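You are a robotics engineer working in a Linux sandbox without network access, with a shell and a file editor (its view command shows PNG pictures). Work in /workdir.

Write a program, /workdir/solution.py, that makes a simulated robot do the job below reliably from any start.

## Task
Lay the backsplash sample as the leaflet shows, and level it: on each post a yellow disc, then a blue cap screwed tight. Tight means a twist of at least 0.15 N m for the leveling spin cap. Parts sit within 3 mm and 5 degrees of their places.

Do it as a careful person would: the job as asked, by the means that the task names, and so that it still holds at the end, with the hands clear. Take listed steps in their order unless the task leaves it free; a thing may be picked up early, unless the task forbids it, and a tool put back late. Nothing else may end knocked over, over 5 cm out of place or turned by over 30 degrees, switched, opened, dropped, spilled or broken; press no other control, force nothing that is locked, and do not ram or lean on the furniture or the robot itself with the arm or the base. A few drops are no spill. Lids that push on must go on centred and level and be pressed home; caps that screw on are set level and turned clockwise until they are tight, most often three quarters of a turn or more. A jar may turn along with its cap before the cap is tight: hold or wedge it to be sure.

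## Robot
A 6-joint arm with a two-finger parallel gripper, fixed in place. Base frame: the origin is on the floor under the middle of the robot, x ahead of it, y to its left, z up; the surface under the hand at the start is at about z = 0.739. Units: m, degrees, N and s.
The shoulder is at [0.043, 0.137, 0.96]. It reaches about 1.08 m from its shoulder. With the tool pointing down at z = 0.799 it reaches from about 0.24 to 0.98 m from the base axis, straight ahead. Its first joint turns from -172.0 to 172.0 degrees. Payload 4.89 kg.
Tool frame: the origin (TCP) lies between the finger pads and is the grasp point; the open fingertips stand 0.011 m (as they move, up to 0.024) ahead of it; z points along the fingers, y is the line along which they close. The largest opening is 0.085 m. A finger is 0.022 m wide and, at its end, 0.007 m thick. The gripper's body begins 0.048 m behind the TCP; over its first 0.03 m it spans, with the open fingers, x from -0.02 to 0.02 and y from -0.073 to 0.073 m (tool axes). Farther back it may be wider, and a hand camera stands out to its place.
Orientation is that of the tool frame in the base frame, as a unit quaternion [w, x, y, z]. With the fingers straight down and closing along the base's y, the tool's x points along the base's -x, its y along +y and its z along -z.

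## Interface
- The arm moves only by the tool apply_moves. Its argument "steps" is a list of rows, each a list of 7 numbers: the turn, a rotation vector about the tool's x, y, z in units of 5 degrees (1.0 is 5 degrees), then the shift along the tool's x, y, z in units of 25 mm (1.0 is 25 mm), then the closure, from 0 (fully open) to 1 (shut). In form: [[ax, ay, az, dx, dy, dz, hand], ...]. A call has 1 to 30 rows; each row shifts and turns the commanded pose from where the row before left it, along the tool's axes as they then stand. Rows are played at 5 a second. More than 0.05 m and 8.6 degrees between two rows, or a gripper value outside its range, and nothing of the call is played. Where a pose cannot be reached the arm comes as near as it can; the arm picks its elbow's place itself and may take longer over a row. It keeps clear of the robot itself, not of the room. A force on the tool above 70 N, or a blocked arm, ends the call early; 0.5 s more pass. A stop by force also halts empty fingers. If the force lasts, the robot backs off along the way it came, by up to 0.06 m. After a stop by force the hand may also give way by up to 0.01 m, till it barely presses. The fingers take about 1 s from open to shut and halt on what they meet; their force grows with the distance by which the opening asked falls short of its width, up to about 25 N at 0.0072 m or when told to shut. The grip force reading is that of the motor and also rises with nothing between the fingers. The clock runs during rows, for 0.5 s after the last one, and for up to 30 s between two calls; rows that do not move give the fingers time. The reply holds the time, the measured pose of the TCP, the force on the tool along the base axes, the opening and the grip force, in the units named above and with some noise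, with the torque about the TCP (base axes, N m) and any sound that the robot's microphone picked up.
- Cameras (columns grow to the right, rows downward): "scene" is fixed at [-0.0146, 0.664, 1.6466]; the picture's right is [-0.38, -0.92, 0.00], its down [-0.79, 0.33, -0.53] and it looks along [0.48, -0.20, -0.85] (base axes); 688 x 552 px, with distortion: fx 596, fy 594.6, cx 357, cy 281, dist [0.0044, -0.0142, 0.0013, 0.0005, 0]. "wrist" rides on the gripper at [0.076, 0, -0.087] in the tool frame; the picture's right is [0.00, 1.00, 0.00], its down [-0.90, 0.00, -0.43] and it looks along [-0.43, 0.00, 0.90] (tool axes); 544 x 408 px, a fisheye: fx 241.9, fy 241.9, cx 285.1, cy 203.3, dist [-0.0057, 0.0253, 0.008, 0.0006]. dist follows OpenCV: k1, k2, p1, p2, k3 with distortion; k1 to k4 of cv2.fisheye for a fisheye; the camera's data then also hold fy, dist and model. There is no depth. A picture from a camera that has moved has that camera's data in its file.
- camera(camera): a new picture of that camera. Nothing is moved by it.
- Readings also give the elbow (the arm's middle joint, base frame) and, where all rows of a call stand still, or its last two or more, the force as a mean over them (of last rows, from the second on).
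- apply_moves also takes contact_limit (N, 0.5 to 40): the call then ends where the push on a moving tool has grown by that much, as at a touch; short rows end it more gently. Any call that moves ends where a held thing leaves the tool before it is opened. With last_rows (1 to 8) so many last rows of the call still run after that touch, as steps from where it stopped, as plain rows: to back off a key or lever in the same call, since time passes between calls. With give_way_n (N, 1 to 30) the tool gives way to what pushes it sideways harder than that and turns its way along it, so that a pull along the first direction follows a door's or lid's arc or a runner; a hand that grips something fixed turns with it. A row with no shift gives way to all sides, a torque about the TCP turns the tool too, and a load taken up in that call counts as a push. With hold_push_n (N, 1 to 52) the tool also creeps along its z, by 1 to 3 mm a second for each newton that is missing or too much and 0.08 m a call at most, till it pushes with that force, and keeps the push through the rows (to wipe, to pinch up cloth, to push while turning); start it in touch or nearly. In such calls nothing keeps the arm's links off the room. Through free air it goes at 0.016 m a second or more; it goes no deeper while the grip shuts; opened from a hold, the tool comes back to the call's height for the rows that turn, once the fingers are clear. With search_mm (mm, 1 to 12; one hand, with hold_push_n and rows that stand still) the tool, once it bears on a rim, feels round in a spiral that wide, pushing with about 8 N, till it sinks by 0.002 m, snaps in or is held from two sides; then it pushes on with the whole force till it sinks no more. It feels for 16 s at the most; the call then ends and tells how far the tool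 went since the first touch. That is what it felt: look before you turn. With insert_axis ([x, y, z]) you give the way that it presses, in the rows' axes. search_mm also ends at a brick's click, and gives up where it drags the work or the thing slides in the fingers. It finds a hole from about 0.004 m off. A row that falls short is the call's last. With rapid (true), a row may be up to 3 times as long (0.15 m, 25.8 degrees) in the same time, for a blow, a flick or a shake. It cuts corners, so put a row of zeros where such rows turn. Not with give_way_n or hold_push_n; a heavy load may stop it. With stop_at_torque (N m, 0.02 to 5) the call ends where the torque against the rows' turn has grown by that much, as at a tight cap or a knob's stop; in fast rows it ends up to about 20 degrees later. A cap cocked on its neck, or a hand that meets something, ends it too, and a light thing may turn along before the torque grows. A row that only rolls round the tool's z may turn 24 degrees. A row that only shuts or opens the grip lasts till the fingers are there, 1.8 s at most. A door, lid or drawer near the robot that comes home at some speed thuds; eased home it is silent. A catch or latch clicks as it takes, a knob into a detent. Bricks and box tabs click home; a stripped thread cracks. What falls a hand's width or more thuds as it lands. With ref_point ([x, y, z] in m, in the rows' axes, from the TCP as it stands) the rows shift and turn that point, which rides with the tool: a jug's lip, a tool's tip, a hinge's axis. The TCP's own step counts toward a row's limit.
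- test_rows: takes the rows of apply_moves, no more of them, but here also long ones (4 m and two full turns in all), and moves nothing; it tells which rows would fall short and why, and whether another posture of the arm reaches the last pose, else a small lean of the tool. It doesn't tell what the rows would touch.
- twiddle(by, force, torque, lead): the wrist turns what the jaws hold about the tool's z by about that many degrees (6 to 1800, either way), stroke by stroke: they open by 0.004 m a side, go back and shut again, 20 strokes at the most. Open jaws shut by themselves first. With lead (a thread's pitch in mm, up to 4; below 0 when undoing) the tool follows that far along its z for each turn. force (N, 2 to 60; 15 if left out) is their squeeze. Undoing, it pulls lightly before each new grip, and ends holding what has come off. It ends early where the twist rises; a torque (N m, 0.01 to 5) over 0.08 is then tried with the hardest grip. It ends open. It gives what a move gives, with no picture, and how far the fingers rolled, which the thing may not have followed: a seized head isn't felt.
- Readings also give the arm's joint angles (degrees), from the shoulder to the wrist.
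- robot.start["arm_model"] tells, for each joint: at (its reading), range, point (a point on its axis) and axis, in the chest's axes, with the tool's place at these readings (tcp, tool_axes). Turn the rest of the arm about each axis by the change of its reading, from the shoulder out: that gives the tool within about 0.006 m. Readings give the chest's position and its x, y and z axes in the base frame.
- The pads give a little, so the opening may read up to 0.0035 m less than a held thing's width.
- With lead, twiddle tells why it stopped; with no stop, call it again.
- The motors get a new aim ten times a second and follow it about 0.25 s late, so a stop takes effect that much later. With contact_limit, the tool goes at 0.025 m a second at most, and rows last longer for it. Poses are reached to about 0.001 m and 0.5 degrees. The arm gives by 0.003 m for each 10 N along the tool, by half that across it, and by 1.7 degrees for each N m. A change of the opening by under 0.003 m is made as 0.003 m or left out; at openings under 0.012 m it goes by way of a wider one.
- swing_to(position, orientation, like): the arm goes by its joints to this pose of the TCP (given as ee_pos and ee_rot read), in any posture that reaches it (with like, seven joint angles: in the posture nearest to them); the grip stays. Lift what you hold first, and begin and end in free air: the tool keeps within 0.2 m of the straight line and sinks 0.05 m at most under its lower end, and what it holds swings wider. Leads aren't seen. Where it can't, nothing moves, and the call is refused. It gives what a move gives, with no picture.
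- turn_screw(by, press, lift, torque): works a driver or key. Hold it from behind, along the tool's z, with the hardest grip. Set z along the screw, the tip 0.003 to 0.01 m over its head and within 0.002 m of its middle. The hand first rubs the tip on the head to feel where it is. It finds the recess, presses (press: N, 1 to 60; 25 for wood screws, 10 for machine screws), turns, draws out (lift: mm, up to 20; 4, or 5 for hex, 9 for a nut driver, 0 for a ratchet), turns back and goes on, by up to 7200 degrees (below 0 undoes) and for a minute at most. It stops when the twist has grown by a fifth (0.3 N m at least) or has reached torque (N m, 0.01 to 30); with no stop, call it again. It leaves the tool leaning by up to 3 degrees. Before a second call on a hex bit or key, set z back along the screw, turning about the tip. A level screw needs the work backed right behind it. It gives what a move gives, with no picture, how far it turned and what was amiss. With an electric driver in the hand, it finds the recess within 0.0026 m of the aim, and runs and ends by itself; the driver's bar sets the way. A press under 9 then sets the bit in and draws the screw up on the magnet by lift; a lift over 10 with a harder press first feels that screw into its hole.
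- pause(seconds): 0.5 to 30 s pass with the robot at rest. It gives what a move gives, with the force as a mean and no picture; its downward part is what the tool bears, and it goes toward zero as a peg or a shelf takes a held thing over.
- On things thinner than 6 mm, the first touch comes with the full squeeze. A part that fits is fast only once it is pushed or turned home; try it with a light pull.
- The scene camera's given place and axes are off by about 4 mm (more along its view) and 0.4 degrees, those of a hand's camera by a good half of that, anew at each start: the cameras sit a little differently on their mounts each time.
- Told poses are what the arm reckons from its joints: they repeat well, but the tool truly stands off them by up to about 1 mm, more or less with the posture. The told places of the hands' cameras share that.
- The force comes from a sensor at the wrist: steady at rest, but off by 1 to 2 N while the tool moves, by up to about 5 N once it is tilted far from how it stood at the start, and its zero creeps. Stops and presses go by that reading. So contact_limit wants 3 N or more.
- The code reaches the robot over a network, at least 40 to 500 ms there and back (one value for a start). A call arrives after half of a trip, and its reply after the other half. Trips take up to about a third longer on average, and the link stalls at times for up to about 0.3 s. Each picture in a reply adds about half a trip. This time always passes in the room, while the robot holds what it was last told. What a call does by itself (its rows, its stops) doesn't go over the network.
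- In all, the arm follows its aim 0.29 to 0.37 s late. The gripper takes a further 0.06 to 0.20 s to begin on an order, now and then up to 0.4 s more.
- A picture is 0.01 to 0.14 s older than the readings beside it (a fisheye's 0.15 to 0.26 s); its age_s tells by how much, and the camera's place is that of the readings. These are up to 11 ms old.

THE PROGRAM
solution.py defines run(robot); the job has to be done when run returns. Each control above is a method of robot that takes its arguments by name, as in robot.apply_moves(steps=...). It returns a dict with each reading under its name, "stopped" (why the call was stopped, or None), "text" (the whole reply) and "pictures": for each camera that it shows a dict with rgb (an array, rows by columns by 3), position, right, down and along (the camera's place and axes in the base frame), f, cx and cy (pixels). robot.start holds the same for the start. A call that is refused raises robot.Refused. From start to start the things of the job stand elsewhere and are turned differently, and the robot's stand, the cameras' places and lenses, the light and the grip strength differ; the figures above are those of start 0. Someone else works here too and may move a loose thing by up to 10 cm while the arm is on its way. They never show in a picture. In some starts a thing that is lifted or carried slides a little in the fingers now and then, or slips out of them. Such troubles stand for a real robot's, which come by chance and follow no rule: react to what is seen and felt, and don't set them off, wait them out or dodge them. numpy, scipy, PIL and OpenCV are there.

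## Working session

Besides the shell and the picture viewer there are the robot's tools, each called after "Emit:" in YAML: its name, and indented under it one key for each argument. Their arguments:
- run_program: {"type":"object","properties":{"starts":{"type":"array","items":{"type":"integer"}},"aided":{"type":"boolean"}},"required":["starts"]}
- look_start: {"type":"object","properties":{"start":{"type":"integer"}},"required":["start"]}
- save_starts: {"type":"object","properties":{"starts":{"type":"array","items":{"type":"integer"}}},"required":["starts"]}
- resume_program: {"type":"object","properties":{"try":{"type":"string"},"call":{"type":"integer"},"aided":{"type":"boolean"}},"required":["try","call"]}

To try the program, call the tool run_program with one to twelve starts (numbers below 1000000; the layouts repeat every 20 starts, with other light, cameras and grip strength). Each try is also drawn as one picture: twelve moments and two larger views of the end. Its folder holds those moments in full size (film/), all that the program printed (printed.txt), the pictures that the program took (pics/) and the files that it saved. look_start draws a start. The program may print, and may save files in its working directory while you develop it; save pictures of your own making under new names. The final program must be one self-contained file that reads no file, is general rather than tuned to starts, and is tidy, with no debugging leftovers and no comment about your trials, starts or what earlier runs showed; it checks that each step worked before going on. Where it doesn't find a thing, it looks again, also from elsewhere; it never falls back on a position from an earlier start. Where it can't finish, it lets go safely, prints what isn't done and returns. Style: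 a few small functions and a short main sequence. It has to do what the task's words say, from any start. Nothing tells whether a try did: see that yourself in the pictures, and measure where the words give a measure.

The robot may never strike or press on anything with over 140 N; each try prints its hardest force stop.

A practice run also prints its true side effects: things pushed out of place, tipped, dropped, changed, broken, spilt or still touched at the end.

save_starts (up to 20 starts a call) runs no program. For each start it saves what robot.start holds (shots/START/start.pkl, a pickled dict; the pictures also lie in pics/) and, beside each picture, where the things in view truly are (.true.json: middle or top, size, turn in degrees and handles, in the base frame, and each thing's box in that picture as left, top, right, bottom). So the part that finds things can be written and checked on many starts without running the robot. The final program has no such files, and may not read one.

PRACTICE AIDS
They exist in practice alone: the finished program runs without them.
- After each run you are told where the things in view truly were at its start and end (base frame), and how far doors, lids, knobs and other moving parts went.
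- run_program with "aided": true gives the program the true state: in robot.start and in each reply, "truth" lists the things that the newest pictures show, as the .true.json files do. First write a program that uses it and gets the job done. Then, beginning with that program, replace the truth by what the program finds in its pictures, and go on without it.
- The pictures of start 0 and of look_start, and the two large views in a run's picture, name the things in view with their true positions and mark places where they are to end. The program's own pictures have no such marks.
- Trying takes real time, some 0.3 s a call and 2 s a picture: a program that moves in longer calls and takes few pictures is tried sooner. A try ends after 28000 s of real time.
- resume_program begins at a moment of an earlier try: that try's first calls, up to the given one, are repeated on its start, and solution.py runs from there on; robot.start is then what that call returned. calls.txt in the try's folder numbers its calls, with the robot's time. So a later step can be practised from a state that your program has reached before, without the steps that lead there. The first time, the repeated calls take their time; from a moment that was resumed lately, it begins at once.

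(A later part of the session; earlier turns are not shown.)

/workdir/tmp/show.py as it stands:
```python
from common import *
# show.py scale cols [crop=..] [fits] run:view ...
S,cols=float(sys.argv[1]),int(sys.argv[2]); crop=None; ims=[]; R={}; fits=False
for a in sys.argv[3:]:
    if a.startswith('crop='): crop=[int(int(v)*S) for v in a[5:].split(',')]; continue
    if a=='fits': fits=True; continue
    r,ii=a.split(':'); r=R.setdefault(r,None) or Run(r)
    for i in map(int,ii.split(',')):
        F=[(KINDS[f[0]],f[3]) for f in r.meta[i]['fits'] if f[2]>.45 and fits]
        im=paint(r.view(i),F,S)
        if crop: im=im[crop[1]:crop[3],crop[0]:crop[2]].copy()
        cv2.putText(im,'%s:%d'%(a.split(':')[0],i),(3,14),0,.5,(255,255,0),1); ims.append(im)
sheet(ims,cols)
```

Emit:
run_program:
  starts: [1,4,5,7,11,19]
  aided: true

```text
start 1: the program ran to its end; ended at 1093 s after 595 calls; force stops 0; side effects: none; picture: runs/013_start1/film.png
truly, at the start (base frame, m): slim white tile middle [0.34, 0.469, 0.757], turned -50.0 degrees; slim white tile middle [0.698, 0.039, 0.757], turned -50.0 degrees; green half tile middle [0.801, 0.164, 0.757], turned -50.0 degrees; slim green tile middle [0.401, 0.521, 0.757], turned -50.0 degrees; green half tile middle [0.863, 0.215, 0.757], turned -50.0 degrees; slim white tile middle [0.463, 0.572, 0.757], turned -50.0 degrees; slim white tile middle [0.759, 0.09, 0.757], turned -50.0 degrees; brown liner tile middle [0.512, 0.613, 0.76], turned -50.0 degrees; brown liner tile middle [0.551, 0.645, 0.76], turned -50.0 degrees; glaze shield disc middle [0.271, 0.575, 0.754], turned -50.0 degrees; glaze shield disc middle [0.329, 0.623, 0.754], turned -50.0 degrees; glaze shield disc middle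 [0.386, 0.671, 0.754], turned -50.0 degrees; glaze shield disc middle [0.444, 0.719, 0.754], turned -50.0 degrees; leveling spin cap middle [0.791, -0.034, 0.755], turned -21.0 degrees; leveling spin cap middle [0.949, 0.212, 0.752], turned -132.0 degrees; leveling spin cap middle [0.909, 0.021, 0.755], turned 162.0 degrees
truly, at the end (base frame, m): slim white tile middle [0.483, 0.324, 0.761], turned -50.0 degrees; slim white tile middle [0.581, 0.206, 0.761], turned -50.0 degrees; green half tile middle [0.499, 0.387, 0.761], turned -50.0 degrees; slim green tile middle [0.572, 0.299, 0.761], turned -50.0 degrees; green half tile middle [0.647, 0.211, 0.761], turned -50.0 degrees; slim white tile middle [0.564, 0.392, 0.761], turned -50.0 degrees; slim white tile middle [0.662, 0.274, 0.761], turned -50.0 degrees; brown liner tile middle [0.593, 0.416, 0.764], turned -50.0 degrees; brown liner tile middle [0.692, 0.298, 0.764], turned -50.0 degrees; glaze shield disc middle [0.479, 0.37, 0.768], turned -38.0 degrees; glaze shield disc middle [0.568, 0.344, 0.768], turned 24.0 degrees; glaze shield disc middle [0.577, 0.253, 0.768], turned -38.0 degrees; glaze shield disc middle [0.666, 0.228, 0.768], turned -38.0 degrees; leveling spin cap middle [0.478, 0.37, 0.781], turned 57.0 degrees; leveling spin cap middle [0.953, 0.209, 0.751], turned -156.0 degrees; leveling spin cap middle [0.569, 0.345, 0.781], turned -131.0 degrees
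                                                                                                                                                                                                                                                                                                                                                                                                                                                                                                                                                                                                                                                                                                                                                                                                                                                                                                                                                                                                                                                                                                                                                                                                                                                                                                                                                                                                                                                                                                                                                                                                                                                                                                                                                                                                                                                                                                                                                                                                                                                                                                                                                                                                                                                                                                                                                                                                                                                                                                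                                                                                 real 1677 s cpu 38

start 4: the program ran to its end; ended at 219 s after 108 calls; force stops 0; side effects: none; picture: runs/013_start4/film.png
truly, at the start (base frame, m): slim white tile middle [0.357, 0.585, 0.767], turned -49.0 degrees; slim white tile middle [0.727, 0.165, 0.767], turned -49.0 degrees; green half tile middle [0.827, 0.293, 0.767], turned -49.0 degrees; slim green tile middle [0.417, 0.638, 0.767], turned -49.0 degrees; green half tile middle [0.887, 0.346, 0.767], turned -49.0 degrees; slim white tile middle [0.477, 0.691, 0.767], turned -49.0 degrees; slim white tile middle [0.787, 0.217, 0.767], turned -49.0 degrees; brown liner tile middle [0.526, 0.734, 0.77], turned -49.0 degrees; brown liner tile middle [0.564, 0.767, 0.77], turned -49.0 degrees; glaze shield disc middle [0.286, 0.689, 0.764], turned -49.0 degrees; glaze shield disc middle [0.342, 0.738, 0.764], turned -49.0 degrees; glaze shield disc middle [0.398, 0.788, 0.764], turned -49.0 degrees; glaze shield disc middle [0.455, 0.837, 0.764], turned -49.0 degrees; leveling spin cap middle [0.736, 0.027, 0.753], turned -14.0 degrees; leveling spin cap middle [0.902, 0.237, 0.765], turned 28.0 degrees; leveling spin cap middle [0.972, 0.288, 0.765], turned -102.0 degrees
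truly, at the end (base frame, m): slim white tile middle [0.357, 0.585, 0.767], turned -49.0 degrees; slim white tile middle [0.622, 0.302, 0.775], turned -49.0 degrees; green half tile middle [0.827, 0.293, 0.767], turned -49.0 degrees; slim green tile middle [0.417, 0.638, 0.767], turned -49.0 degrees; green half tile middle [0.887, 0.346, 0.767], turned -49.0 degrees; slim white tile middle [0.477, 0.691, 0.767], turned -49.0 degrees; slim white tile middle [0.505, 0.443, 0.771], turned -49.0 degrees; brown liner tile middle [0.526, 0.734, 0.77], turned -49.0 degrees; brown liner tile middle [0.564, 0.767, 0.77], turned -49.0 degrees; glaze shield disc middle [0.286, 0.689, 0.764], turned -49.0 degrees; glaze shield disc middle [0.342, 0.738, 0.764], turned -49.0 degrees; glaze shield disc middle [0.398, 0.788, 0.764], turned -49.0 degrees; glaze shield disc middle [0.455, 0.837, 0.764], turned -49.0 degrees; leveling spin cap middle [0.736, 0.027, 0.753], turned -14.0 degrees; leveling spin cap middle [0.902, 0.237, 0.765], turned 28.0 degrees; leveling spin cap middle [0.972, 0.288, 0.765], turned -102.0 degrees
                                                                                                                                                                                                                                                                                                                                                                                                                                                                                                                                                                                                                                                                                                                                                                                                                                                                                                                                                                                                                                                                                                                                                                                                                                                                                                                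                                                                                                                                                                                                                                                                                                                                                                                                                                                                                                                                                                                                                                                                                                                                                                                                                                                                                                                                                                                                                                                                                                                                                                                                                                                                  real 230 s cpu 26

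start 5: the program ran to its end; ended at 81 s after 41 calls; force stops 0; side effects: none; picture: runs/013_start5/film.png
truly, at the start (base frame, m): slim white tile middle [0.124, 0.575, 0.759], turned -40.0 degrees; slim white tile middle [0.552, 0.214, 0.759], turned -40.0 degrees; green half tile middle [0.632, 0.356, 0.759], turned -40.0 degrees; slim green tile middle [0.176, 0.637, 0.759], turned -40.0 degrees; green half tile middle [0.684, 0.417, 0.759], turned -40.0 degrees; slim white tile middle [0.227, 0.698, 0.759], turned -40.0 degrees; slim white tile middle [0.603, 0.275, 0.759], turned -40.0 degrees; brown liner tile middle [0.269, 0.747, 0.762], turned -40.0 degrees; brown liner tile middle [0.301, 0.786, 0.762], turned -40.0 degrees; glaze shield disc middle [0.038, 0.668, 0.756], turned -40.0 degrees; glaze shield disc middle [0.086, 0.725, 0.756], turned -40.0 degrees; glaze shield disc middle [0.135, 0.782, 0.756], turned -40.0 degrees; glaze shield disc middle [0.183, 0.839, 0.756], turned -40.0 degrees; leveling spin cap middle [0.637, 0.114, 0.757], turned -13.0 degrees; leveling spin cap middle [0.705, 0.202, 0.757], turned -40.0 degrees; leveling spin cap middle [0.783, 0.289, 0.757], turned -153.0 degrees
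truly, at the end (base frame, m): slim white tile middle [0.124, 0.575, 0.759], turned -40.0 degrees; slim white tile middle [0.552, 0.214, 0.759], turned -40.0 degrees; green half tile middle [0.632, 0.356, 0.759], turned -40.0 degrees; slim green tile middle [0.176, 0.637, 0.759], turned -40.0 degrees; green half tile middle [0.684, 0.417, 0.759], turned -40.0 degrees; slim white tile middle [0.287, 0.454, 0.765], turned -42.0 degrees; slim white tile middle [0.603, 0.275, 0.759], turned -40.0 degrees; brown liner tile middle [0.269, 0.747, 0.762], turned -40.0 degrees; brown liner tile middle [0.301, 0.786, 0.762], turned -40.0 degrees; leveling spin cap middle [0.637, 0.114, 0.757], turned -13.0 degrees; leveling spin cap middle [0.705, 0.202, 0.757], turned -40.0 degrees; leveling spin cap middle [0.783, 0.289, 0.757], turned -153.0 degrees; leveling spin cap middle [0.812, 0.363, 0.757], turned -140.0 degrees; backsplash sample backer middle [0.391, 0.457, 0.771], turned -40.0 degrees; tile kit board middle [0.422, 0.494, 0.744], turned -40.0 degrees
                                                                                                                                                                                                                                                                                                                                                                                                                                                                                                                                                                                                                                                                                                                                                                                                                                                                                                                                                                                                                                                                                                                                                                                                                                                                                                                                                                              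                                                                                                                                                                                                                                                                                                                                                                                                                                                                                                                                                                                                                                                                                                                                                                                                                                                                                                                                                                                                                                                                                                                                                                                                    real 100 s cpu 16

start 7: the program ran to its end; ended at 313 s after 155 calls; force stops 0; side effects: none; picture: runs/013_start7/film.png
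truly, at the start (base frame, m): slim white tile middle [0.263, 0.606, 0.765], turned -39.0 degrees; slim white tile middle [0.699, 0.255, 0.765], turned -39.0 degrees; green half tile middle [0.776, 0.398, 0.765], turned -39.0 degrees; slim green tile middle [0.313, 0.668, 0.765], turned -39.0 degrees; green half tile middle [0.826, 0.461, 0.765], turned -39.0 degrees; slim white tile middle [0.363, 0.731, 0.765], turned -39.0 degrees; slim white tile middle [0.749, 0.317, 0.765], turned -39.0 degrees; brown liner tile middle [0.404, 0.781, 0.768], turned -39.0 degrees; brown liner tile middle [0.435, 0.82, 0.768], turned -39.0 degrees; glaze shield disc middle [0.175, 0.696, 0.762], turned -39.0 degrees; glaze shield disc middle [0.222, 0.755, 0.762], turned -39.0 degrees; glaze shield disc middle [0.269, 0.813, 0.762], turned -39.0 degrees; glaze shield disc middle [0.316, 0.871, 0.762], turned -39.0 degrees; leveling spin cap middle [0.829, 0.217, 0.763], turned 69.0 degrees; leveling spin cap middle [0.868, 0.391, 0.763], turned -11.0 degrees; leveling spin cap middle [0.921, 0.315, 0.763], turned -66.0 degrees
truly, at the end (base frame, m): slim white tile middle [0.551, 0.396, 0.769], turned -39.0 degrees; slim white tile middle [0.699, 0.255, 0.765], turned -39.0 degrees; green half tile middle [0.435, 0.557, 0.769], turned -39.0 degrees; slim green tile middle [0.525, 0.485, 0.769], turned -39.0 degrees; green half tile middle [0.615, 0.414, 0.769], turned -39.0 degrees; slim white tile middle [0.432, 0.492, 0.769], turned -39.0 degrees; slim white tile middle [0.501, 0.578, 0.772], turned -39.0 degrees; brown liner tile middle [0.404, 0.781, 0.768], turned -39.0 degrees; brown liner tile middle [0.435, 0.82, 0.768], turned -39.0 degrees; glaze shield disc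 middle [0.222, 0.755, 0.762], turned -39.0 degrees; glaze shield disc middle [0.269, 0.813, 0.762], turned -39.0 degrees; glaze shield disc middle [0.316, 0.871, 0.762], turned -39.0 degrees; leveling spin cap middle [0.829, 0.217, 0.763], turned 69.0 degrees; leveling spin cap middle [0.868, 0.391, 0.763], turned -11.0 degrees; leveling spin cap middle [0.921, 0.315, 0.763], turned -66.0 degrees; leveling spin cap middle [0.988, 0.379, 0.763], turned -49.0 degrees
                                                                                                                                                                                                                                                                                                                                                                                                                                                                                                                                                                                                                                                                                                                                                                                                                                                                                                                                                                                                                                                                                                                                                                                                                                                                                                                                                                                                                                                                                                                                                                                                                                                                                                                                                                                                                                                                                                                                                                                                         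                                                                                                                                                                                                                                                                                                                                                                                                                                                                                                                                                                         real 396 s cpu 23

start 11: the program ran to its end; ended at 1110 s after 553 calls; force stops 0; side effects: none; picture: runs/013_start11/film.png
truly, at the start (base frame, m): slim white tile middle [0.226, 0.607, 0.771], turned -40.0 degrees; slim white tile middle [0.656, 0.248, 0.771], turned -40.0 degrees; green half tile middle [0.735, 0.39, 0.771], turned -40.0 degrees; slim green tile middle [0.277, 0.669, 0.771], turned -40.0 degrees; green half tile middle [0.787, 0.451, 0.771], turned -40.0 degrees; slim white tile middle [0.329, 0.73, 0.771], turned -40.0 degrees; slim white tile middle [0.707, 0.309, 0.771], turned -40.0 degrees; brown liner tile middle [0.37, 0.78, 0.773], turned -40.0 degrees; brown liner tile middle [0.402, 0.818, 0.773], turned -40.0 degrees; glaze shield disc middle [0.14, 0.699, 0.768], turned -40.0 degrees; glaze shield disc middle [0.188, 0.756, 0.768], turned -40.0 degrees; glaze shield disc middle [0.236, 0.814, 0.768], turned -40.0 degrees; glaze shield disc middle [0.284, 0.871, 0.768], turned -40.0 degrees; leveling spin cap middle [0.726, 0.109, 0.757], turned 40.0 degrees; leveling spin cap middle [0.832, 0.211, 0.765], turned 159.0 degrees; leveling spin cap middle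 [0.873, 0.371, 0.769], turned 132.0 degrees
truly, at the end (base frame, m): slim white tile middle [0.393, 0.49, 0.775], turned -40.0 degrees; slim white tile middle [0.51, 0.393, 0.775], turned -40.0 degrees; green half tile middle [0.398, 0.556, 0.775], turned -40.0 degrees; slim green tile middle [0.486, 0.482, 0.775], turned -40.0 degrees; green half tile middle [0.574, 0.409, 0.775], turned -40.0 degrees; slim white tile middle [0.461, 0.572, 0.775], turned -40.0 degrees; slim white tile middle [0.579, 0.474, 0.775], turned -40.0 degrees; brown liner tile middle [0.485, 0.601, 0.777], turned -40.0 degrees; brown liner tile middle [0.603, 0.503, 0.777], turned -40.0 degrees; glaze shield disc middle [0.381, 0.536, 0.782], turned -34.0 degrees; glaze shield disc middle [0.473, 0.526, 0.782], turned -35.0 degrees; glaze shield disc middle [0.592, 0.429, 0.782], turned -42.0 degrees; glaze shield disc middle [0.497, 0.437, 0.782], turned -19.0 degrees; leveling spin cap middle [0.498, 0.437, 0.795], turned 115.0 degrees; leveling spin cap middle [0.591, 0.429, 0.795], turned -116.0 degrees; leveling spin cap middle [0.381, 0.535, 0.795], turned -169.0 degrees
                                                                                                                                                                                                                                                                                                                                                                                                                                                                                                                                                                                                                                                                                                                                                                                                                                                                                                                                                                                                                                                                                                                                                                                                                                                                 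                                                                                                                                                                                                                                                                                                                                                                                                                                                                                                                                                                                                                                                                                                                                                                                                                                                                                                                                                                                                                                                                                                                                                                                                                                                                                                                real 1833 s cpu 45

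start 19: the program ran to its end; ended at 228 s after 138 calls; force stops 0; side effects: none; picture: runs/013_start19/film.png
truly, at the start (base frame, m): slim white tile middle [0.131, 0.566, 0.76], turned -39.0 degrees; slim white tile middle [0.569, 0.217, 0.76], turned -39.0 degrees; green half tile middle [0.645, 0.361, 0.76], turned -39.0 degrees; slim green tile middle [0.181, 0.628, 0.76], turned -39.0 degrees; green half tile middle [0.695, 0.424, 0.76], turned -39.0 degrees; slim white tile middle [0.23, 0.691, 0.76], turned -39.0 degrees; slim white tile middle [0.619, 0.28, 0.76], turned -39.0 degrees; brown liner tile middle [0.271, 0.742, 0.763], turned -39.0 degrees; brown liner tile middle [0.302, 0.781, 0.763], turned -39.0 degrees; glaze shield disc middle [0.042, 0.655, 0.757], turned -39.0 degrees; glaze shield disc middle [0.089, 0.714, 0.757], turned -39.0 degrees; glaze shield disc middle [0.136, 0.773, 0.757], turned -39.0 degrees; glaze shield disc middle [0.182, 0.831, 0.757], turned -39.0 degrees; leveling spin cap middle [0.608, 0.104, 0.746], turned -136.0 degrees; leveling spin cap middle [0.744, 0.177, 0.753], turned -23.0 degrees; leveling spin cap middle [0.849, 0.311, 0.754], turned 64.0 degrees
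truly, at the end (base frame, m): slim white tile middle [0.301, 0.453, 0.764], turned -38.0 degrees; slim white tile middle [0.421, 0.357, 0.764], turned -38.0 degrees; green half tile middle [0.304, 0.518, 0.764], turned -39.0 degrees; slim green tile middle [0.394, 0.446, 0.764], turned -39.0 degrees; green half tile middle [0.484, 0.375, 0.764], turned -39.0 degrees; slim white tile middle [0.23, 0.691, 0.76], turned -39.0 degrees; slim white tile middle [0.619, 0.28, 0.76], turned -39.0 degrees; brown liner tile middle [0.271, 0.742, 0.763], turned -39.0 degrees; brown liner tile middle [0.302, 0.781, 0.763], turned -39.0 degrees; glaze shield disc middle [0.042, 0.655, 0.757], turned -39.0 degrees; glaze shield disc middle [0.089, 0.714, 0.757], turned -39.0 degrees; glaze shield disc middle [0.136, 0.773, 0.757], turned -39.0 degrees; glaze shield disc middle [0.182, 0.831, 0.757], turned -39.0 degrees; leveling spin cap middle [0.608, 0.104, 0.746], turned -136.0 degrees; leveling spin cap middle [0.745, 0.177, 0.753], turned -23.0 degrees; leveling spin cap middle [0.849, 0.311, 0.754], turned 64.0 degrees
                                                                                                                                                                                                                                                                                                                                                                                                                                                                                                                                                                                                                                                                                                                                                                                                                                                                                                                                                                                                                                                                                                                                                                                                                                                                                                                  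                                                                                                                                                                                                                                                                                                                                                                                                                                                                                                                                                                                                                                                                                                                                                                                                                                                                                                                                                                                                                                                                                                                                                                                                                                                                real 286 s cpu 18
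```

```bash
cd /workdir && for s in 1 4 5 7 11 19; do echo "--- $s"; grep "Trying\|CRASH\|Stopped\|sample is\|Error" runs/013_start$s/printed.txt | cut -c1-150 | uniq -c; done; tail -32 runs/013_start5/printed.txt | cut -c1-190 | grep -v "^ *$"
```

```text
--- 1
      1 Trying again: the green tile is not in the fingers as it should be
     12 Trying again: a cap needs a straighter grip
      1 Stopped: a cap could not be put in its place. Not in place: cap, cap.
--- 4
      4 Trying again: the fingers missed a white tile
      1 Trying again: stopped in row 7: the held thing left the tool; the commanded pose is now the measured one
      1 CRASH Traceback (most recent call last):
      1 ValueError: matmul: Input operand 1 does not have enough dimensions (has 0, gufunc core with signature (n?,k),(k,m?)->(n?,m?) requires 1)
--- 5
      1 Trying again: stopped in row 9: the held thing left the tool; the commanded pose is now the measured one
      1 CRASH Traceback (most recent call last):
      1 ValueError: matmul: Input operand 1 does not have enough dimensions (has 0, gufunc core with signature (n?,k),(k,m?)->(n?,m?) requires 1)
--- 7
      1 Trying again: the fingers missed a white tile
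      1 Trying again: stopped in row 11: the held thing left the tool; the commanded pose is now the measured one
      1 CRASH Traceback (most recent call last):
      1 ValueError: matmul: Input operand 1 does not have enough dimensions (has 0, gufunc core with signature (n?,k),(k,m?)->(n?,m?) requires 1)
--- 11
      2 Trying again: a cap is not where it was seen
      1 Trying again: a cap needs a straighter grip
      1 The sample is laid and its caps are tight.
--- 19
      1 Trying again: stopped in row 5: the held thing left the tool; the commanded pose is now the measured one
      1 CRASH Traceback (most recent call last):
      1 ValueError: matmul: Input operand 1 does not have enough dimensions (has 0, gufunc core with signature (n?,k),(k,m?)->(n?,m?) requires 1)
    return thread(job, kind, place) if kind.hole else lay_tile(job, kind, place, sidestep)
                                                      ~~~~~~~~^^^^^^^^^^^^^^^^^^^^^^^^^^^^
  File "solution.py", line 866, in lay_tile
    touched = arm.feel(shift(z=0.019) @ beside, step=0.004)
  File "solution.py", line 568, in feel
    raise Trouble(stopped)
<run_path>.Trouble: stopped in row 9: the held thing left the tool; the commanded pose is now the measured one
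During handling of the above exception, another exception occurred:
Traceback (most recent call last):
  File "solution.py", line 1080, in run
    try: _run0(_Robot(robot))
         ~~~~~^^^^^^^^^^^^^^^
  File "solution.py", line 1008, in run
    fit(job, kind, job.board @ place, sidestep)
    ~~~^^^^^^^^^^^^^^^^^^^^^^^^^^^^^^^^^^^^^^^^
  File "solution.py", line 1076, in fit
    _L['kind']=kind.name; print('=== PART',len(job.placed),kind.name,_b(place[:3,3]),'call',_L['n']); r=_fit0(job,kind,place,*a); job.clear_out(); kind is DISC or job.arm.look(); print('=== 
                                                                                                        ~~~~~^^^^^^^^^^^^^^^^^^^
  File "solution.py", line 988, in fit
    empty_hand(job, kind)
    ~~~~~~~~~~^^^^^^^^^^^
  File "solution.py", line 997, in empty_hand
    set_aside(job, kind)
    ~~~~~~~~~^^^^^^^^^^^
  File "solution.py", line 845, in set_aside
    drop = min(apply(tool @ arm.held, body)[:, 2].min(), lowest_tip(tool, arm.opening)) - job.board[2, 3]
                     ~~~~~^~~~~~~~~~
ValueError: matmul: Input operand 1 does not have enough dimensions (has 0, gufunc core with signature (n?,k),(k,m?)->(n?,m?) requires 1)
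```

```bash
cd /workdir && for s in 5 7 19; do echo "--- $s"; grep -B13 -A3 "Trying again: stopped" runs/013_start$s/printed.txt | grep -v "view\|GRASP" | cut -c1-170; done
```

```text
--- 5
    fit loose q=0.99 white tile at [-279.9   78.5    1.8] tilt 0.0 ERR [0.6 0.4 1.5] truetilt 0 dyaw -0.2
  #31 62s bring/pick/move [-279.7   78.3   73. ] F [-0.3, -0.2, 0.1] Tz -0.01 op 0.0612 0.2  
  #32 64s pick/settle/move [-279.7   78.6   33.6] F [-0.1, -0.2, 0.2] Tz 0.01 op 0.0612 0.1  
  #33 66s bring/pick/feel [-279.7   78.4   19.9] F [-0.2, 0.1, 0.0] Tz 0.0 op 0.0612 0.1  
  #34 67s bring/pick/move [-279.4   78.3   22. ] F [0.0, -0.1, -0.3] Tz -0.01 op 0.0612 0.1  
  #35 69s bring/pick/grip [-279.5   78.2   22. ] F [-0.4, 0.1, -0.3] Tz 0.0 op 0.05 43.3  
  #36 71s clear_out/rise/move [-279.7   78.1   82.1] F [0.0, -0.1, -2.2] Tz -0.02 op 0.05 43.4  
    fit look_in_hand q=0.97 white tile at [-280.    78.2   61.8] tilt 0.1 ERR [0.5 0.1 1.5] truetilt 0 dyaw -0.2
    HELD [ 0.27  0.07 15.28] zaxis [-0.08 -0.02] yaw 0.04
  #38 74s bring/lay_tile/move [-75.9 -68.4  82.2] F [-0.2, 0.1, -2.0] Tz -0.01 op 0.05 43.7  
  #39 76s bring/lay_tile/feel [-76.3 -67.6  51.4] F [0.1, -0.2, 0.0] Tz 0.0 op 0.0252 1.6 STOP stopped in row 9: the held thing left the tool 
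Trying again: stopped in row 9: the held thing left the tool; the commanded pose is now the measured one
  #40 78s clear_out/rise/move [-76.2 -67.8  82.1] F [0.5, -0.5, -0.6] Tz -0.02 op 0.0 36.0  
  #41 81s empty_hand/set_aside/move [  60.1 -230.6   82.2] F [-0.3, 0.5, -0.3] Tz -0.01 op 0.0 35.9  
CRASH Traceback (most recent call last):
--- 7
  #144 290s bring/pick/move [280.   -2.1  71.5] F [0.3, 0.2, 0.5] Tz 0.01 op 0.0612 0.1  
  #145 292s pick/settle/move [279.8  -1.8  33.7] F [-0.1, 0.1, 0.5] Tz 0.0 op 0.0612 0.1  
  #146 293s pick/settle/move [279.8  -1.9  33.7] F [0.3, -0.2, 0.7] Tz 0.0 op 0.0612 0.1  
  #147 295s bring/pick/feel [280.8  -2.6  19.1] F [0.0, 0.2, 0.2] Tz 0.0 op 0.0612 0.1  
  #148 297s bring/pick/move [280.4  -2.6  21.3] F [-0.2, -0.3, 0.0] Tz 0.0 op 0.0612 0.1  
  #149 299s bring/pick/grip [280.4  -2.7  21.4] F [0.3, -0.4, 0.1] Tz 0.0 op 0.05 30.8  
  #150 301s clear_out/rise/move [280.3  -2.9  82.1] F [-0.3, 0.5, -1.7] Tz -0.01 op 0.05 30.2  
    fit look_in_hand q=0.98 white tile at [279.4  -3.1  61.7] tilt 0.1 ERR [ 0.  -0.2 -0.6] truetilt 0 dyaw 0.2
    HELD [ 0.91 -0.15 15.42] zaxis [-0.13 -0.  ] yaw 0.20
  #152 305s bring/lay_tile/move [-76.5  46.4  82.4] F [0.4, 0.4, -1.1] Tz 0.01 op 0.05 30.3  
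  #153 308s bring/lay_tile/feel [-75.9  47.   43.7] F [0.2, 0.3, 0.0] Tz 0.01 op 0.0336 1.2 STOP stopped in row 11: the held thing left the tool 
Trying again: stopped in row 11: the held thing left the tool; the commanded pose is now the measured one
  #154 309s clear_out/rise/move [-76.   47.1  81.9] F [0.2, -0.3, -0.3] Tz -0.02 op 0.0 24.9  
  #155 313s empty_hand/set_aside/move [  59.1 -230.4   81.9] F [0.4, -0.1, 0.2] Tz 0.01 op 0.0 25.2  
CRASH Traceback (most recent call last):
--- 19
=== DONE half tile at [114.7 -11.5   5. ] tilt 0.0 ERR [-0.7 -1.   0.3] truetilt 0 dyaw 0.5
=== PART 5 white tile [-76.5  41.5  10. ] call 129
  #130 214s bring/approach/move [-280.3   77.5   72.5] F [0.8, 0.4, -0.6] Tz 0.02 op 0.0649 0.0  
    fit loose q=0.99 white tile at [-279.8   77.5    1.3] tilt 0.0 ERR [ 0.4 -0.9  0.6] truetilt 0 dyaw 0.4
  #132 216s bring/pick/move [-280.2   77.6   72.7] F [0.6, 0.0, -0.8] Tz 0.04 op 0.0616 0.0  
  #133 218s pick/settle/move [-279.6   77.7   33.3] F [0.9, -0.1, -0.7] Tz 0.02 op 0.0616 0.1  
  #134 220s bring/pick/feel [-279.5   77.8   19. ] F [0.6, -0.3, -0.4] Tz 0.05 op 0.0616 0.1  
  #135 221s bring/pick/move [-279.5   77.7   21. ] F [0.6, 0.0, -0.2] Tz 0.03 op 0.0616 0.1  
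  #136 223s bring/pick/grip [-279.4   77.9   21.2] F [0.9, 0.3, -0.6] Tz 0.04 op 0.0499 31.8  
  #137 224s clear_out/rise/move [-279.3   77.1   81.8] F [0.4, 0.1, -0.8] Tz 0.01 op 0.0384 1.3 STOP stopped in row 5: the held thing left the tool 
Trying again: stopped in row 5: the held thing left the tool; the commanded pose is now the measured one
  #138 228s empty_hand/set_aside/move [  59.8 -230.1   81.3] F [0.4, 0.4, -1.0] Tz 0.02 op 0.0 22.8  
CRASH Traceback (most recent call last):
  File "solution.py", line 976, in fit
```

```bash
cd /workdir && sed -n '/=== PART 0/,/CRASH/p' runs/013_start4/printed.txt | grep -v "GRASP\|rise/move\|fit/pick/move\|settle" | awk '/fit loose/{n++; if(n>1) next} !/fit loose/{n=0} {print}' | cut -c1-130 | head -70
```

```text
=== PART 0 white tile [-76.5 -64.5  10. ] call 26
  #27 54s bring/approach/move [-103.1   37.2   92.9] F [0.7, -0.4, -0.3] Tz -0.01 op 0.0643 0.0  
  view 10 fit/bring/approach
    fit loose q=0.80 white tile at [-92.3  40.8  19.2] tilt 0.0
  #29 58s bring/approach/move [-91.4  40.9  89.1] F [0.5, 0.0, -0.1] Tz 0.0 op 0.0643 0.1  
  view 11 fit/bring/approach
    fit loose q=0.89 white tile at [-90.4  41.   17.5] tilt 0.0
  #31 61s bring/pick/move [-90.1  41.1  88.5] F [-0.1, 0.2, 0.4] Tz 0.0 op 0.0612 0.0  
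  #33 65s bring/pick/feel [-90.3  41.3  34.9] F [-0.1, -0.1, 0.5] Tz 0.01 op 0.0612 0.1  
  #34 66s bring/pick/move [-90.5  41.4  37.1] F [0.5, 0.0, -0.5] Tz 0.0 op 0.0612 0.0  
  #35 69s bring/pick/grip [-90.4  40.9  37.7] F [0.1, -0.6, 0.1] Tz -0.01 op 0.0 27.8  
  #36 72s bring/pick/grip [-90.4  40.9  37.7] F [0.1, -0.8, 0.3] Tz -0.01 op 0.0648 0.0  
Trying again: the fingers missed a white tile
  #38 77s search/look_at/move [-93.7  80.5 169.9] F [-0.1, -0.8, 0.3] Tz -0.01 op 0.0847 0.0  
  view 12 approach/search/look_at
    fit loose q=0.98 white tile at [-277.8   77.1    5. ] tilt 0.0 ERR [ 2.9 -1.5  4.5] truetilt 0 dyaw 0.2
  #40 83s bring/approach/move [ 69.9 -59.8  88.7] F [0.5, 0.1, 0.1] Tz 0.0 op 0.0641 0.0  
  view 13 fit/bring/approach
    fit loose q=0.79 white tile at [ 74.2 -63.7  18.1] tilt 9.7
  #42 87s bring/pick/move [ 74.7 -57.   87.5] F [-0.2, -0.1, 0.1] Tz -0.02 op 0.0641 0.0  
  #44 91s bring/pick/feel [ 74.3 -61.4  34.6] F [0.8, -0.4, 1.0] Tz -0.03 op 0.0641 0.1  
  #45 92s bring/pick/move [ 75.2 -60.2  37.8] F [-0.5, 0.3, -0.3] Tz -0.01 op 0.0641 0.1  
  #46 95s bring/pick/grip [ 75.1 -60.3  37.7] F [-0.3, 0.1, -0.1] Tz -0.02 op 0.0 27.9  
  #47 98s bring/pick/grip [ 75.1 -60.3  37.7] F [0.2, 0.3, -0.3] Tz -0.03 op 0.0653 0.0  
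Trying again: the fingers missed a white tile
  #49 103s search/look_at/move [ 81.7 -21.3 170. ] F [-0.1, -0.4, -0.3] Tz -0.01 op 0.0852 0.1  
  view 14 approach/search/look_at
    fit loose q=0.98 white tile at [279.6  -1.9   1.7] tilt 0.0 ERR [-0.4  0.1  1.2] truetilt 0 dyaw 0.5
  #51 108s bring/approach/move [77.1 38.5 78.2] F [0.4, -0.2, 0.3] Tz 0.01 op 0.0643 0.0  
  view 15 fit/bring/approach
    fit loose q=0.86 white tile at [74.4 41.1 11. ] tilt 0.0
  #53 111s bring/pick/move [74.3 40.4 81.2] F [0.5, -0.5, 0.4] Tz -0.01 op 0.0612 0.0  
  #55 115s bring/pick/feel [74.  41.3 29.5] F [0.2, 0.4, 1.4] Tz 0.01 op 0.0612 0.2  
  #56 116s bring/pick/move [74.1 41.2 31.7] F [0.2, 0.2, 0.8] Tz -0.01 op 0.0612 0.1  
  #57 119s bring/pick/grip [74.1 41.2 31.7] F [0.1, 0.1, 0.6] Tz 0.0 op 0.0 27.8  
  #58 122s bring/pick/grip [74.1 41.2 31.7] F [0.4, 0.4, 1.0] Tz 0.0 op 0.0653 0.0  
Trying again: the fingers missed a white tile
  #60 127s search/look_at/move [ 80.1  80.7 169.9] F [0.0, -0.2, 0.1] Tz -0.01 op 0.0852 0.0  
  view 16 approach/search/look_at
    fit loose q=0.98 white tile at [280.   -2.    0.7] tilt 0.0 ERR [0.  0.  0.2] truetilt 0 dyaw 0.4
  #62 132s bring/approach/move [  1.1 -11.5  76. ] F [0.0, -0.5, 0.7] Tz 0.0 op 0.0641 0.0  
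  view 17 fit/bring/approach
    fit loose q=0.71 white tile at [ -2.4 -11.5  11.8] tilt 4.8
  #64 136s bring/pick/move [  1.4 -12.2  82.5] F [-0.5, 0.0, -0.2] Tz -0.02 op 0.0612 0.1  
  #66 140s bring/pick/feel [ -1.3 -11.5  30.3] F [0.5, -0.3, 0.8] Tz 0.01 op 0.0612 0.0  
  #67 141s bring/pick/move [ -0.5 -12.3  32.3] F [0.4, -0.1, 0.3] Tz 0.0 op 0.0612 0.1  
  #68 144s bring/pick/grip [ -0.5 -12.3  32.2] F [0.2, 0.1, 0.4] Tz 0.0 op 0.0 21.4  
  #69 146s bring/pick/grip [ -0.5 -12.3  32.2] F [0.5, 0.3, 0.8] Tz 0.0 op 0.0653 0.0  
Trying again: the fingers missed a white tile
  #71 152s search/look_at/move [  1.7  28.2 170.3] F [-0.2, 0.3, 0.1] Tz -0.02 op 0.0852 0.1  
  view 18 approach/search/look_at
    fit loose q=0.99 white tile at [277.1  -2.    2.8] tilt 0.0 ERR [-2.9  0.   2.3] truetilt 0 dyaw 0.4
  #73 157s bring/approach/move [277.4  -2.6  73. ] F [0.5, 0.6, 1.1] Tz -0.01 op 0.0641 0.0  
  view 19 fit/bring/approach
    fit loose q=0.99 white tile at [280.   -2.1   1.8] tilt 0.0 ERR [ 0.  -0.1  1.3] truetilt 0 dyaw 0.4
  #75 160s bring/pick/move [279.7  -1.9  72. ] F [-0.5, -0.2, 0.6] Tz 0.0 op 0.0612 0.0  
  #79 167s bring/pick/feel [279.4  -1.8  20. ] F [0.3, -0.4, 0.8] Tz 0.0 op 0.0612 0.0  
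  #80 168s bring/pick/move [279.7  -1.9  21.9] F [-0.1, -0.5, -0.5] Tz -0.01 op 0.0612 0.0  
  #81 170s bring/pick/grip [279.7  -2.1  21.9] F [-0.7, -0.8, 1.0] Tz -0.07 op 0.0499 34.4  
  view 20 bring/pick/look_in_hand
    fit look_in_hand q=0.97 white tile at [279.8  -2.4  62.2] tilt 0.2 ERR [-0.2 -0.4  1.7] truetilt 0 dyaw 0.4
    HELD [-0.18 -0.62 15.34] zaxis [-0.23  0.03] yaw -0.04
  #84 176s bring/lay_tile/move [-76.4 -67.7  82.7] F [0.9, -0.8, -1.5] Tz -0.02 op 0.0499 34.2  
  #85 179s bring/lay_tile/feel [-75.8 -67.3  45. ] F [0.0, -0.1, -1.4] Tz 0.0 op 0.0499 33.9  
  view 21 bring/lay_tile/look_in_hand
    fit look_in_hand q=0.97 white tile at [-75.4 -67.6  24.7] tilt 0.2 ERR [ 0.4 -0.5  1.2] truetilt 0 dyaw 0.4
    HELD [-0.46 -0.34 15.29] zaxis [-0.06  0.03] yaw -0.06
  #91 187s bring/lay_tile/feel [-77.8 -64.3  31.3] F [0.4, -0.1, -0.9] Tz 0.01 op 0.0499 34.6  
  #92 189s lay_tile/release/grip [-77.8 -64.3  31.3] F [-0.1, -0.3, 0.3] Tz 0.01 op 0.0571 0.2  
  #94 192s fit/press_tile/move [-76.4 -64.1  50. ] F [-0.2, 0.7, 0.5] Tz 0.0 op 0.0305 0.1  
```

```bash
cd /workdir && grep -B12 "Trying again: stopped" runs/013_start4/printed.txt | tail -6 | cut -c1-170; echo; grep -B14 -A32 "Trying again: the green" runs/013_start1/printed.txt | grep -v "GRASP\|pick/move" | cut -c1-150 | head -44; ls runs/013_start4/film; python3 tmp/show.py 1 3 fits 13.4:8,11,15,12,13,17
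```

```text
  #105 213s clear_out/rise/move [279.5 -82.6  82.1] F [-0.4, 0.2, -1.7] Tz -0.02 op 0.0499 34.6  
  view 24 bring/pick/look_in_hand
    fit look_in_hand q=0.96 white tile at [279.7 -83.1  61.7] tilt 0.1 ERR [ 0.3 -0.3  1.2] truetilt 0 dyaw 0.5
    HELD [-0.25 -0.6  15.39] zaxis [0.04 0.02] yaw 0.02
  #107 216s bring/lay_tile/move [ 76.3 -66.9  81.4] F [0.0, -0.6, -0.6] Tz -0.02 op 0.0271 1.0 STOP stopped in row 7: the held thing left the tool 
Trying again: stopped in row 7: the held thing left the tool; the commanded pose is now the measured one

  #91 148s bring/approach/move [-279.3   -2.    73.1] F [0.2, -0.9, 0.1] Tz 0.02 op 0.0644 0.2  
  view 22 fit/bring/approach
    fit loose q=0.94 green tile at [-280.3   -2.1    1.7] tilt 0.0 ERR [ 0.4 -0.3  0.9] truetilt 0 dyaw -0.1
  #94 153s pick/settle/move [-280.6   -2.1   33.8] F [-0.5, -0.1, 0.2] Tz 0.02 op 0.0616 0.1  
  #95 154s bring/pick/feel [-280.2   -1.7   19.7] F [-0.1, -0.8, 0.3] Tz 0.03 op 0.0616 0.0  
  #97 158s bring/pick/grip [-280.4   -1.8   21.9] F [0.2, -0.7, -0.1] Tz 0.02 op 0.0499 39.3  
  #98 160s clear_out/rise/move [-280.3   -2.2   82. ] F [-0.8, -0.7, -1.5] Tz -0.01 op 0.0499 39.7  
  view 23 bring/pick/look_in_hand
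    fit look_in_hand q=0.35 green tile at [-279.9   -2.2   61.7] tilt 0.3 ERR [0.  0.2 0.9] truetilt 0 dyaw 0.0
    fit look_in_hand q=0.42 green tile at [-279.8   -2.2   60.4] tilt 0.2 ERR [ 0.1  0.2 -0.4] truetilt 0 dyaw 0.0
Trying again: the green tile is not in the fingers as it should be
  #100 163s empty_hand/set_aside/move [  59.6 -231.2   80.5] F [-0.4, -0.3, -1.5] Tz 0.01 op 0.0499 39.8  
  #101 165s empty_hand/set_aside/move [  59.8 -230.1   24.8] F [0.3, -0.7, -1.4] Tz 0.02 op 0.0499 40.0  
  #102 168s empty_hand/set_aside/feel [  59.5 -230.     2.3] F [-0.2, -0.4, -1.3] Tz 0.02 op 0.0499 38.8 STOP stopped in row 14: the force on the tool
  #103 170s set_aside/release/grip [  59.6 -230.     3.1] F [-0.1, -0.5, 0.0] Tz 0.01 op 0.0704 0.1  
  #104 171s empty_hand/set_aside/move [  59.4 -229.8   33. ] F [0.0, -0.7, -0.5] Tz 0.0 op 0.0704 0.0  
  #105 173s clear_out/rise/move [  59.3 -230.3   82.3] F [0.0, -1.0, 0.0] Tz -0.01 op 0.0704 0.1  
  #106 176s search/look_at/move [  76.  -193.   170.5] F [-0.2, -0.7, -0.1] Tz 0.0 op 0.0851 0.1  
  view 24 approach/search/look_at
    fit loose q=0.62 green tile at [  61.  -230.5  -17. ] tilt 0.0 ERR [ 2.  -0.6  1.2] truetilt 0 dyaw -0.0
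  #108 178s search/look_at/move [ 162.  -196.4  169.6] F [-0.1, -0.5, 0.1] Tz 0.01 op 0.0851 0.0  
  view 25 approach/search/look_at
    fit loose q=0.95 green tile at [  59.8 -230.3  -19.5] tilt 0.0 ERR [ 0.8 -0.4 -1.3] truetilt 0 dyaw -0.0
  #110 181s bring/approach/move [  59.4 -230.5   50.8] F [-0.1, -0.3, 0.3] Tz 0.01 op 0.0644 0.0  
  view 26 fit/bring/approach
    fit loose q=0.88 green tile at [  60.3 -229.9  -18.9] tilt 0.0 ERR [ 1.3  0.  -0.7] truetilt 0 dyaw -0.1
    fit loose q=0.88 green tile at [  60.3 -229.9  -18.9] tilt 0.0 ERR [ 1.3  0.  -0.7] truetilt 0 dyaw -0.1
  #113 185s pick/settle/move [  60.3 -229.6   12.9] F [0.1, -0.4, 0.1] Tz 0.02 op 0.0612 0.0  
  #114 187s bring/pick/feel [  60.3 -229.5   -0.1] F [0.3, -0.7, 0.1] Tz 0.02 op 0.0612 0.1  
  #116 190s bring/pick/grip [  60.4 -229.6    1.7] F [0.0, -1.1, 0.4] Tz -0.02 op 0.0499 40.0  
  #117 192s clear_out/rise/move [  59.7 -230.    82.2] F [0.1, -0.5, -1.3] Tz 0.0 op 0.0499 39.4  
  view 27 bring/pick/look_in_hand
    fit look_in_hand q=0.87 green tile at [  59.3 -230.2   61.5] tilt 0.2 ERR [ 0.3 -0.3 -0.3] truetilt 0 dyaw -0.1
    HELD [ 0.46 -0.25 15.77] zaxis [0.02 0.03] yaw 0.00
  #119 194s bring/lay_tile/move [ -0.5 -10.9  81.9] F [-0.1, -0.9, -1.4] Tz 0.0 op 0.0499 39.3  
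  #120 197s bring/lay_tile/feel [  1.1 -10.9  44.5] F [0.4, -0.9, -1.1] Tz 0.01 op 0.0499 39.5  
  view 28 bring/lay_tile/look_in_hand
    fit look_in_hand q=0.72 green tile at [  0.  -11.1  23.9] tilt 0.3 ERR [0.  0.5 0.1] truetilt 0 dyaw -0.0
    fit look_in_hand q=0.72 green tile at [ -0.  -11.1  23.8] tilt 0.5 ERR [-0.   0.5  0. ] truetilt 0 dyaw -0.0
00_0s.png
01_11s.png
02_28s.png
03_46s.png
04_66s.png
05_83s.png
06_103s.png
07_122s.png
08_148s.png
09_167s.png
10_195s.png
11_219s.png
```

View /workdir/tmp/a.png

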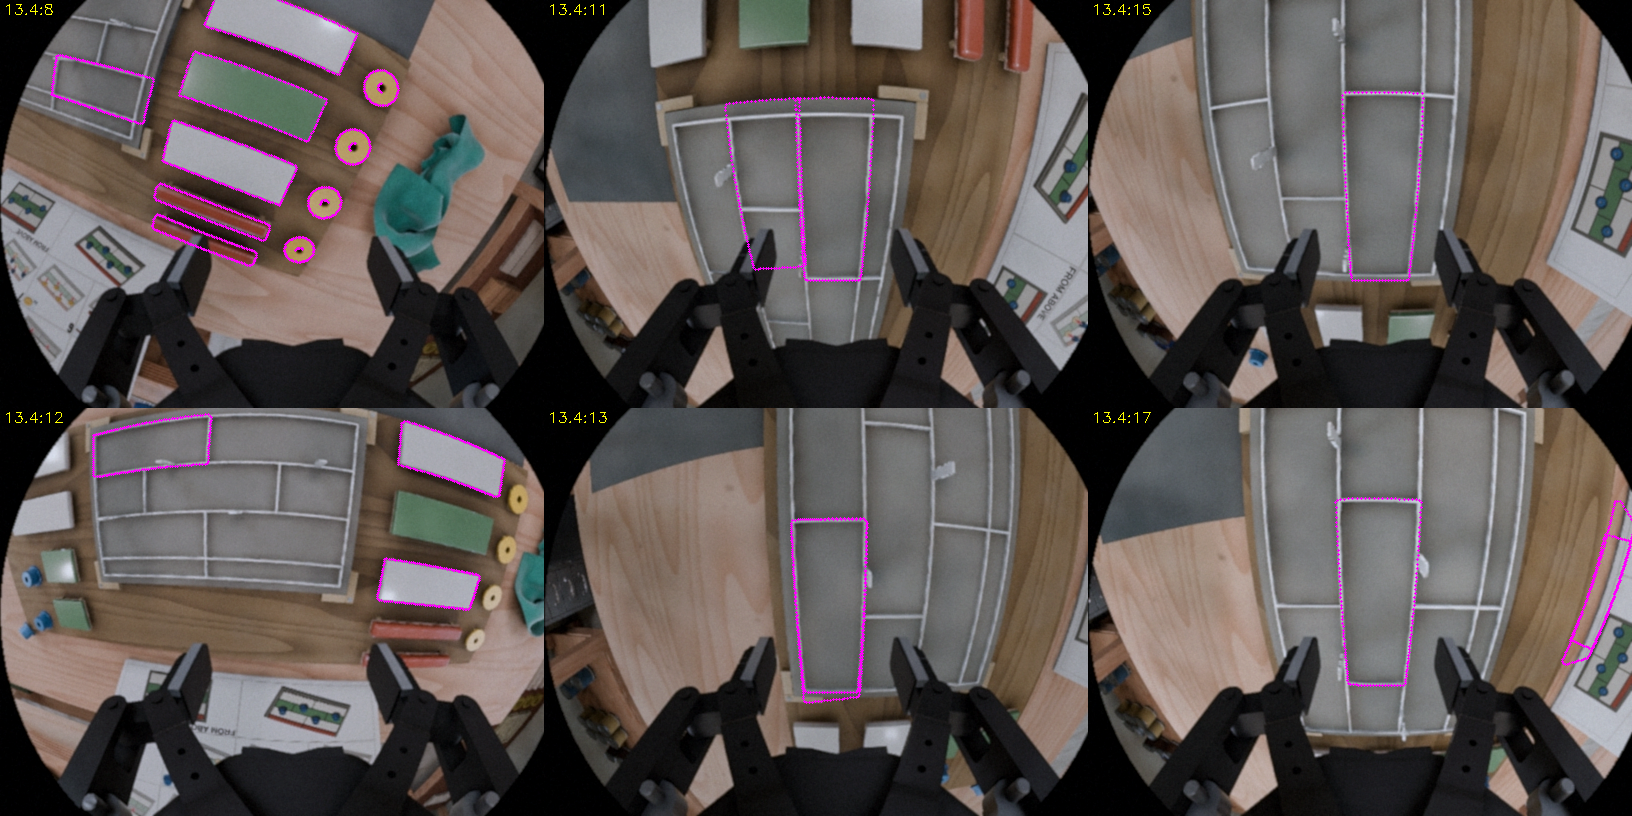

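```bash
cd /workdir && sed -n '/=== PART 15/,$p' runs/013_start1/printed.txt | grep -v "rise/move\|pick/move\|settle" | awk '/fit loose/{n++; if(n>1) next} !/fit loose/{n=0} {print}' | cut -c1-130 | head -42; sed -n '/=== PART 14/,/=== PART 15/p' runs/013_start1/printed.txt | grep "tighten\|screw\|thread" | cut -c1-150 | tail -12
```

```text
=== PART 15 cap [ 38.3 -38.   36. ] call 400
  #401 752s search/look_at/move [-34.4  53.9 170.2] F [0.1, -0.9, 0.4] Tz -0.01 op 0.0851 0.0  
  view 75 approach/search/look_at
  #403 754s search/look_at/move [-23.4 133.8 169.7] F [-0.3, -1.1, 0.4] Tz 0.0 op 0.0851 0.1  
  view 76 approach/search/look_at
    fit loose q=0.95 cap at [313.6 224.4  -8.2] tilt 32.0 ERR [ 6.2  2.7 -4. ] truetilt 34
    GRASP rel 36 lean 4 [  5.05 -29.57   0.79]
  #405 758s bring/approach/move [313.5 222.2  63.6] F [0.1, -1.1, 0.9] Tz 0.03 op 0.046 0.0  
  view 77 fit/bring/approach
    fit loose q=0.85 cap at [308.3 223.2  -6.3] tilt 33.7 ERR [ 0.9  1.5 -2.1] truetilt 34
    GRASP rel 36 lean 3 [  5.73 -29.53   0.8 ]
  #409 763s bring/pick/feel [307.4 223.6  12.5] F [0.0, -0.7, 0.3] Tz 0.03 op 0.046 0.0  
  #411 766s bring/pick/grip [307.6 224.5  17.2] F [0.8, -1.1, 4.8] Tz 0.0 op 0.0269 40.9  
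  view 78 bring/pick/look_in_hand
    fit look_in_hand q=0.34 cap at [308.8 223.8  58.1] tilt 33.7 ERR [ 0.8  1.3 -1.7] truetilt 27
    fit look_in_hand q=0.85 cap at [309.  224.5  57.6] tilt 28.0 ERR [ 1.   2.  -2.2] truetilt 27
    HELD [-4.61 -0.29 14.45] zaxis [-30.17  -0.01] yaw -0.07
Trying again: a cap needs a straighter grip
  #414 775s fit/empty_hand/feel [306.9 223.8  22. ] F [-0.1, -1.2, 0.2] Tz 0.02 op 0.0269 40.7  
  #415 777s fit/empty_hand/feel [307.1 224.5  17.6] F [0.6, -0.9, 1.5] Tz 0.03 op 0.0269 41.2 STOP stopped in row 6: the force on 
  #416 779s empty_hand/release/grip [306.1 224.   17.4] F [-0.2, -1.2, 0.7] Tz 0.01 op 0.0368 0.0  
  #418 782s search/look_at/move [312.8 208.2 172. ] F [-0.1, -1.0, 0.3] Tz 0.01 op 0.0851 0.1  
  view 79 approach/search/look_at
    fit loose q=0.91 cap at [309.6 225.7 -13.2] tilt 31.2 ERR [ 1.7  1.8 -8. ] truetilt 30
    GRASP rel 36 lean 5 [  5.33 -29.08   0.79]
  #420 785s bring/approach/move [308.  224.6  57.6] F [-0.1, -1.3, 0.6] Tz 0.03 op 0.0465 0.0  
  view 80 fit/bring/approach
    fit loose q=0.93 cap at [308.6 224.5  -6.6] tilt 31.2 ERR [ 0.7  0.6 -1.4] truetilt 30
    GRASP rel 36 lean 6 [  5.48 -29.38   0.79]
  #424 790s bring/pick/feel [308.2 225.2  12.1] F [-0.1, -1.4, 0.8] Tz 0.02 op 0.0465 0.1  
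  #426 793s bring/pick/grip [308.3 225.3  16.7] F [0.5, -0.8, 3.0] Tz 0.0 op 0.0269 40.6  
  view 81 bring/pick/look_in_hand
    fit look_in_hand q=0.88 cap at [309.4 224.6  59. ] tilt 31.1 ERR [ 0.7  1.3 -0.8] truetilt 29
    HELD [-4.4  -0.25 13.95] zaxis [-35.83   0.03] yaw 0.04
Trying again: a cap needs a straighter grip
  #429 802s fit/empty_hand/feel [307.6 224.6  21. ] F [0.4, -1.2, 0.5] Tz 0.02 op 0.0269 40.9  
  #430 804s fit/empty_hand/feel [308.  224.9  17.1] F [0.4, -0.8, 1.5] Tz 0.01 op 0.0269 40.7 STOP stopped in row 6: the force on 
  #431 806s empty_hand/release/grip [307.4 223.9  17.1] F [0.3, -1.2, 0.6] Tz 0.01 op 0.0368 0.1  
  #433 809s search/look_at/move [312.4 203.3 170.9] F [-0.2, -1.1, 0.2] Tz 0.0 op 0.0851 0.1  
  view 82 approach/search/look_at
    fit loose q=0.93 cap at [310.6 226.5 -14.2] tilt 30.6 ERR [ 1.9  3.2 -9. ] truetilt 30
    GRASP rel 36 lean 6 [  5.29 -29.64   0.79]
  #387 710s tighten/settle/move [-38.4  15.   49.1] F [0.0, -0.9, 0.3] Tz 0.01 op 0.0373 0.1  
  #388 712s fit/tighten/grip [-38.2  15.   48.3] F [0.1, -2.2, 0.3] Tz 0.03 op 0.0265 40.5  
  #389 719s fit/tighten/screw [-38.4  13.9  47. ] F [-2.8, -3.4, 0.3] Tz 0.03 op 0.0265 41.3  
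  #390 725s fit/tighten/screw [-38.6  15.1  46. ] F [-2.5, 0.2, -1.7] Tz 0.04 op 0.0265 40.7  
  #391 727s tighten/release/grip [-37.8  14.8  48.4] F [0.3, -1.2, 0.6] Tz 0.0 op 0.0373 0.1  
  #392 734s tighten/settle/move [-38.1  14.7  48.7] F [0.1, -1.1, 0.3] Tz 0.0 op 0.0373 0.1  
  #393 736s tighten/settle/move [-38.1  14.9  48.8] F [0.5, -1.2, 0.6] Tz 0.0 op 0.0373 0.0  
  #394 739s fit/tighten/grip [-38.   15.   48.9] F [0.0, -1.6, 1.0] Tz 0.0 op 0.0265 40.9  
  #395 745s fit/tighten/screw [-38.3  14.2  47.7] F [-3.7, -3.4, 0.4] Tz 0.09 op 0.0265 40.9  
  #396 746s fit/tighten/screw [-38.4  14.5  47.7] F [-0.1, -0.4, 0.4] Tz -0.28 op 0.026 40.9 STOP stopped in row 3: the torque grew by the amount aske
  #397 748s fit/tighten/screw [-38.3  14.4  47.7] F [0.5, -1.7, 0.5] Tz 0.32 op 0.026 40.9  
  #398 750s tighten/release/grip [-38.3  14.4  47.7] F [0.2, -1.0, 0.5] Tz 0.0 op 0.0373 0.0  
```

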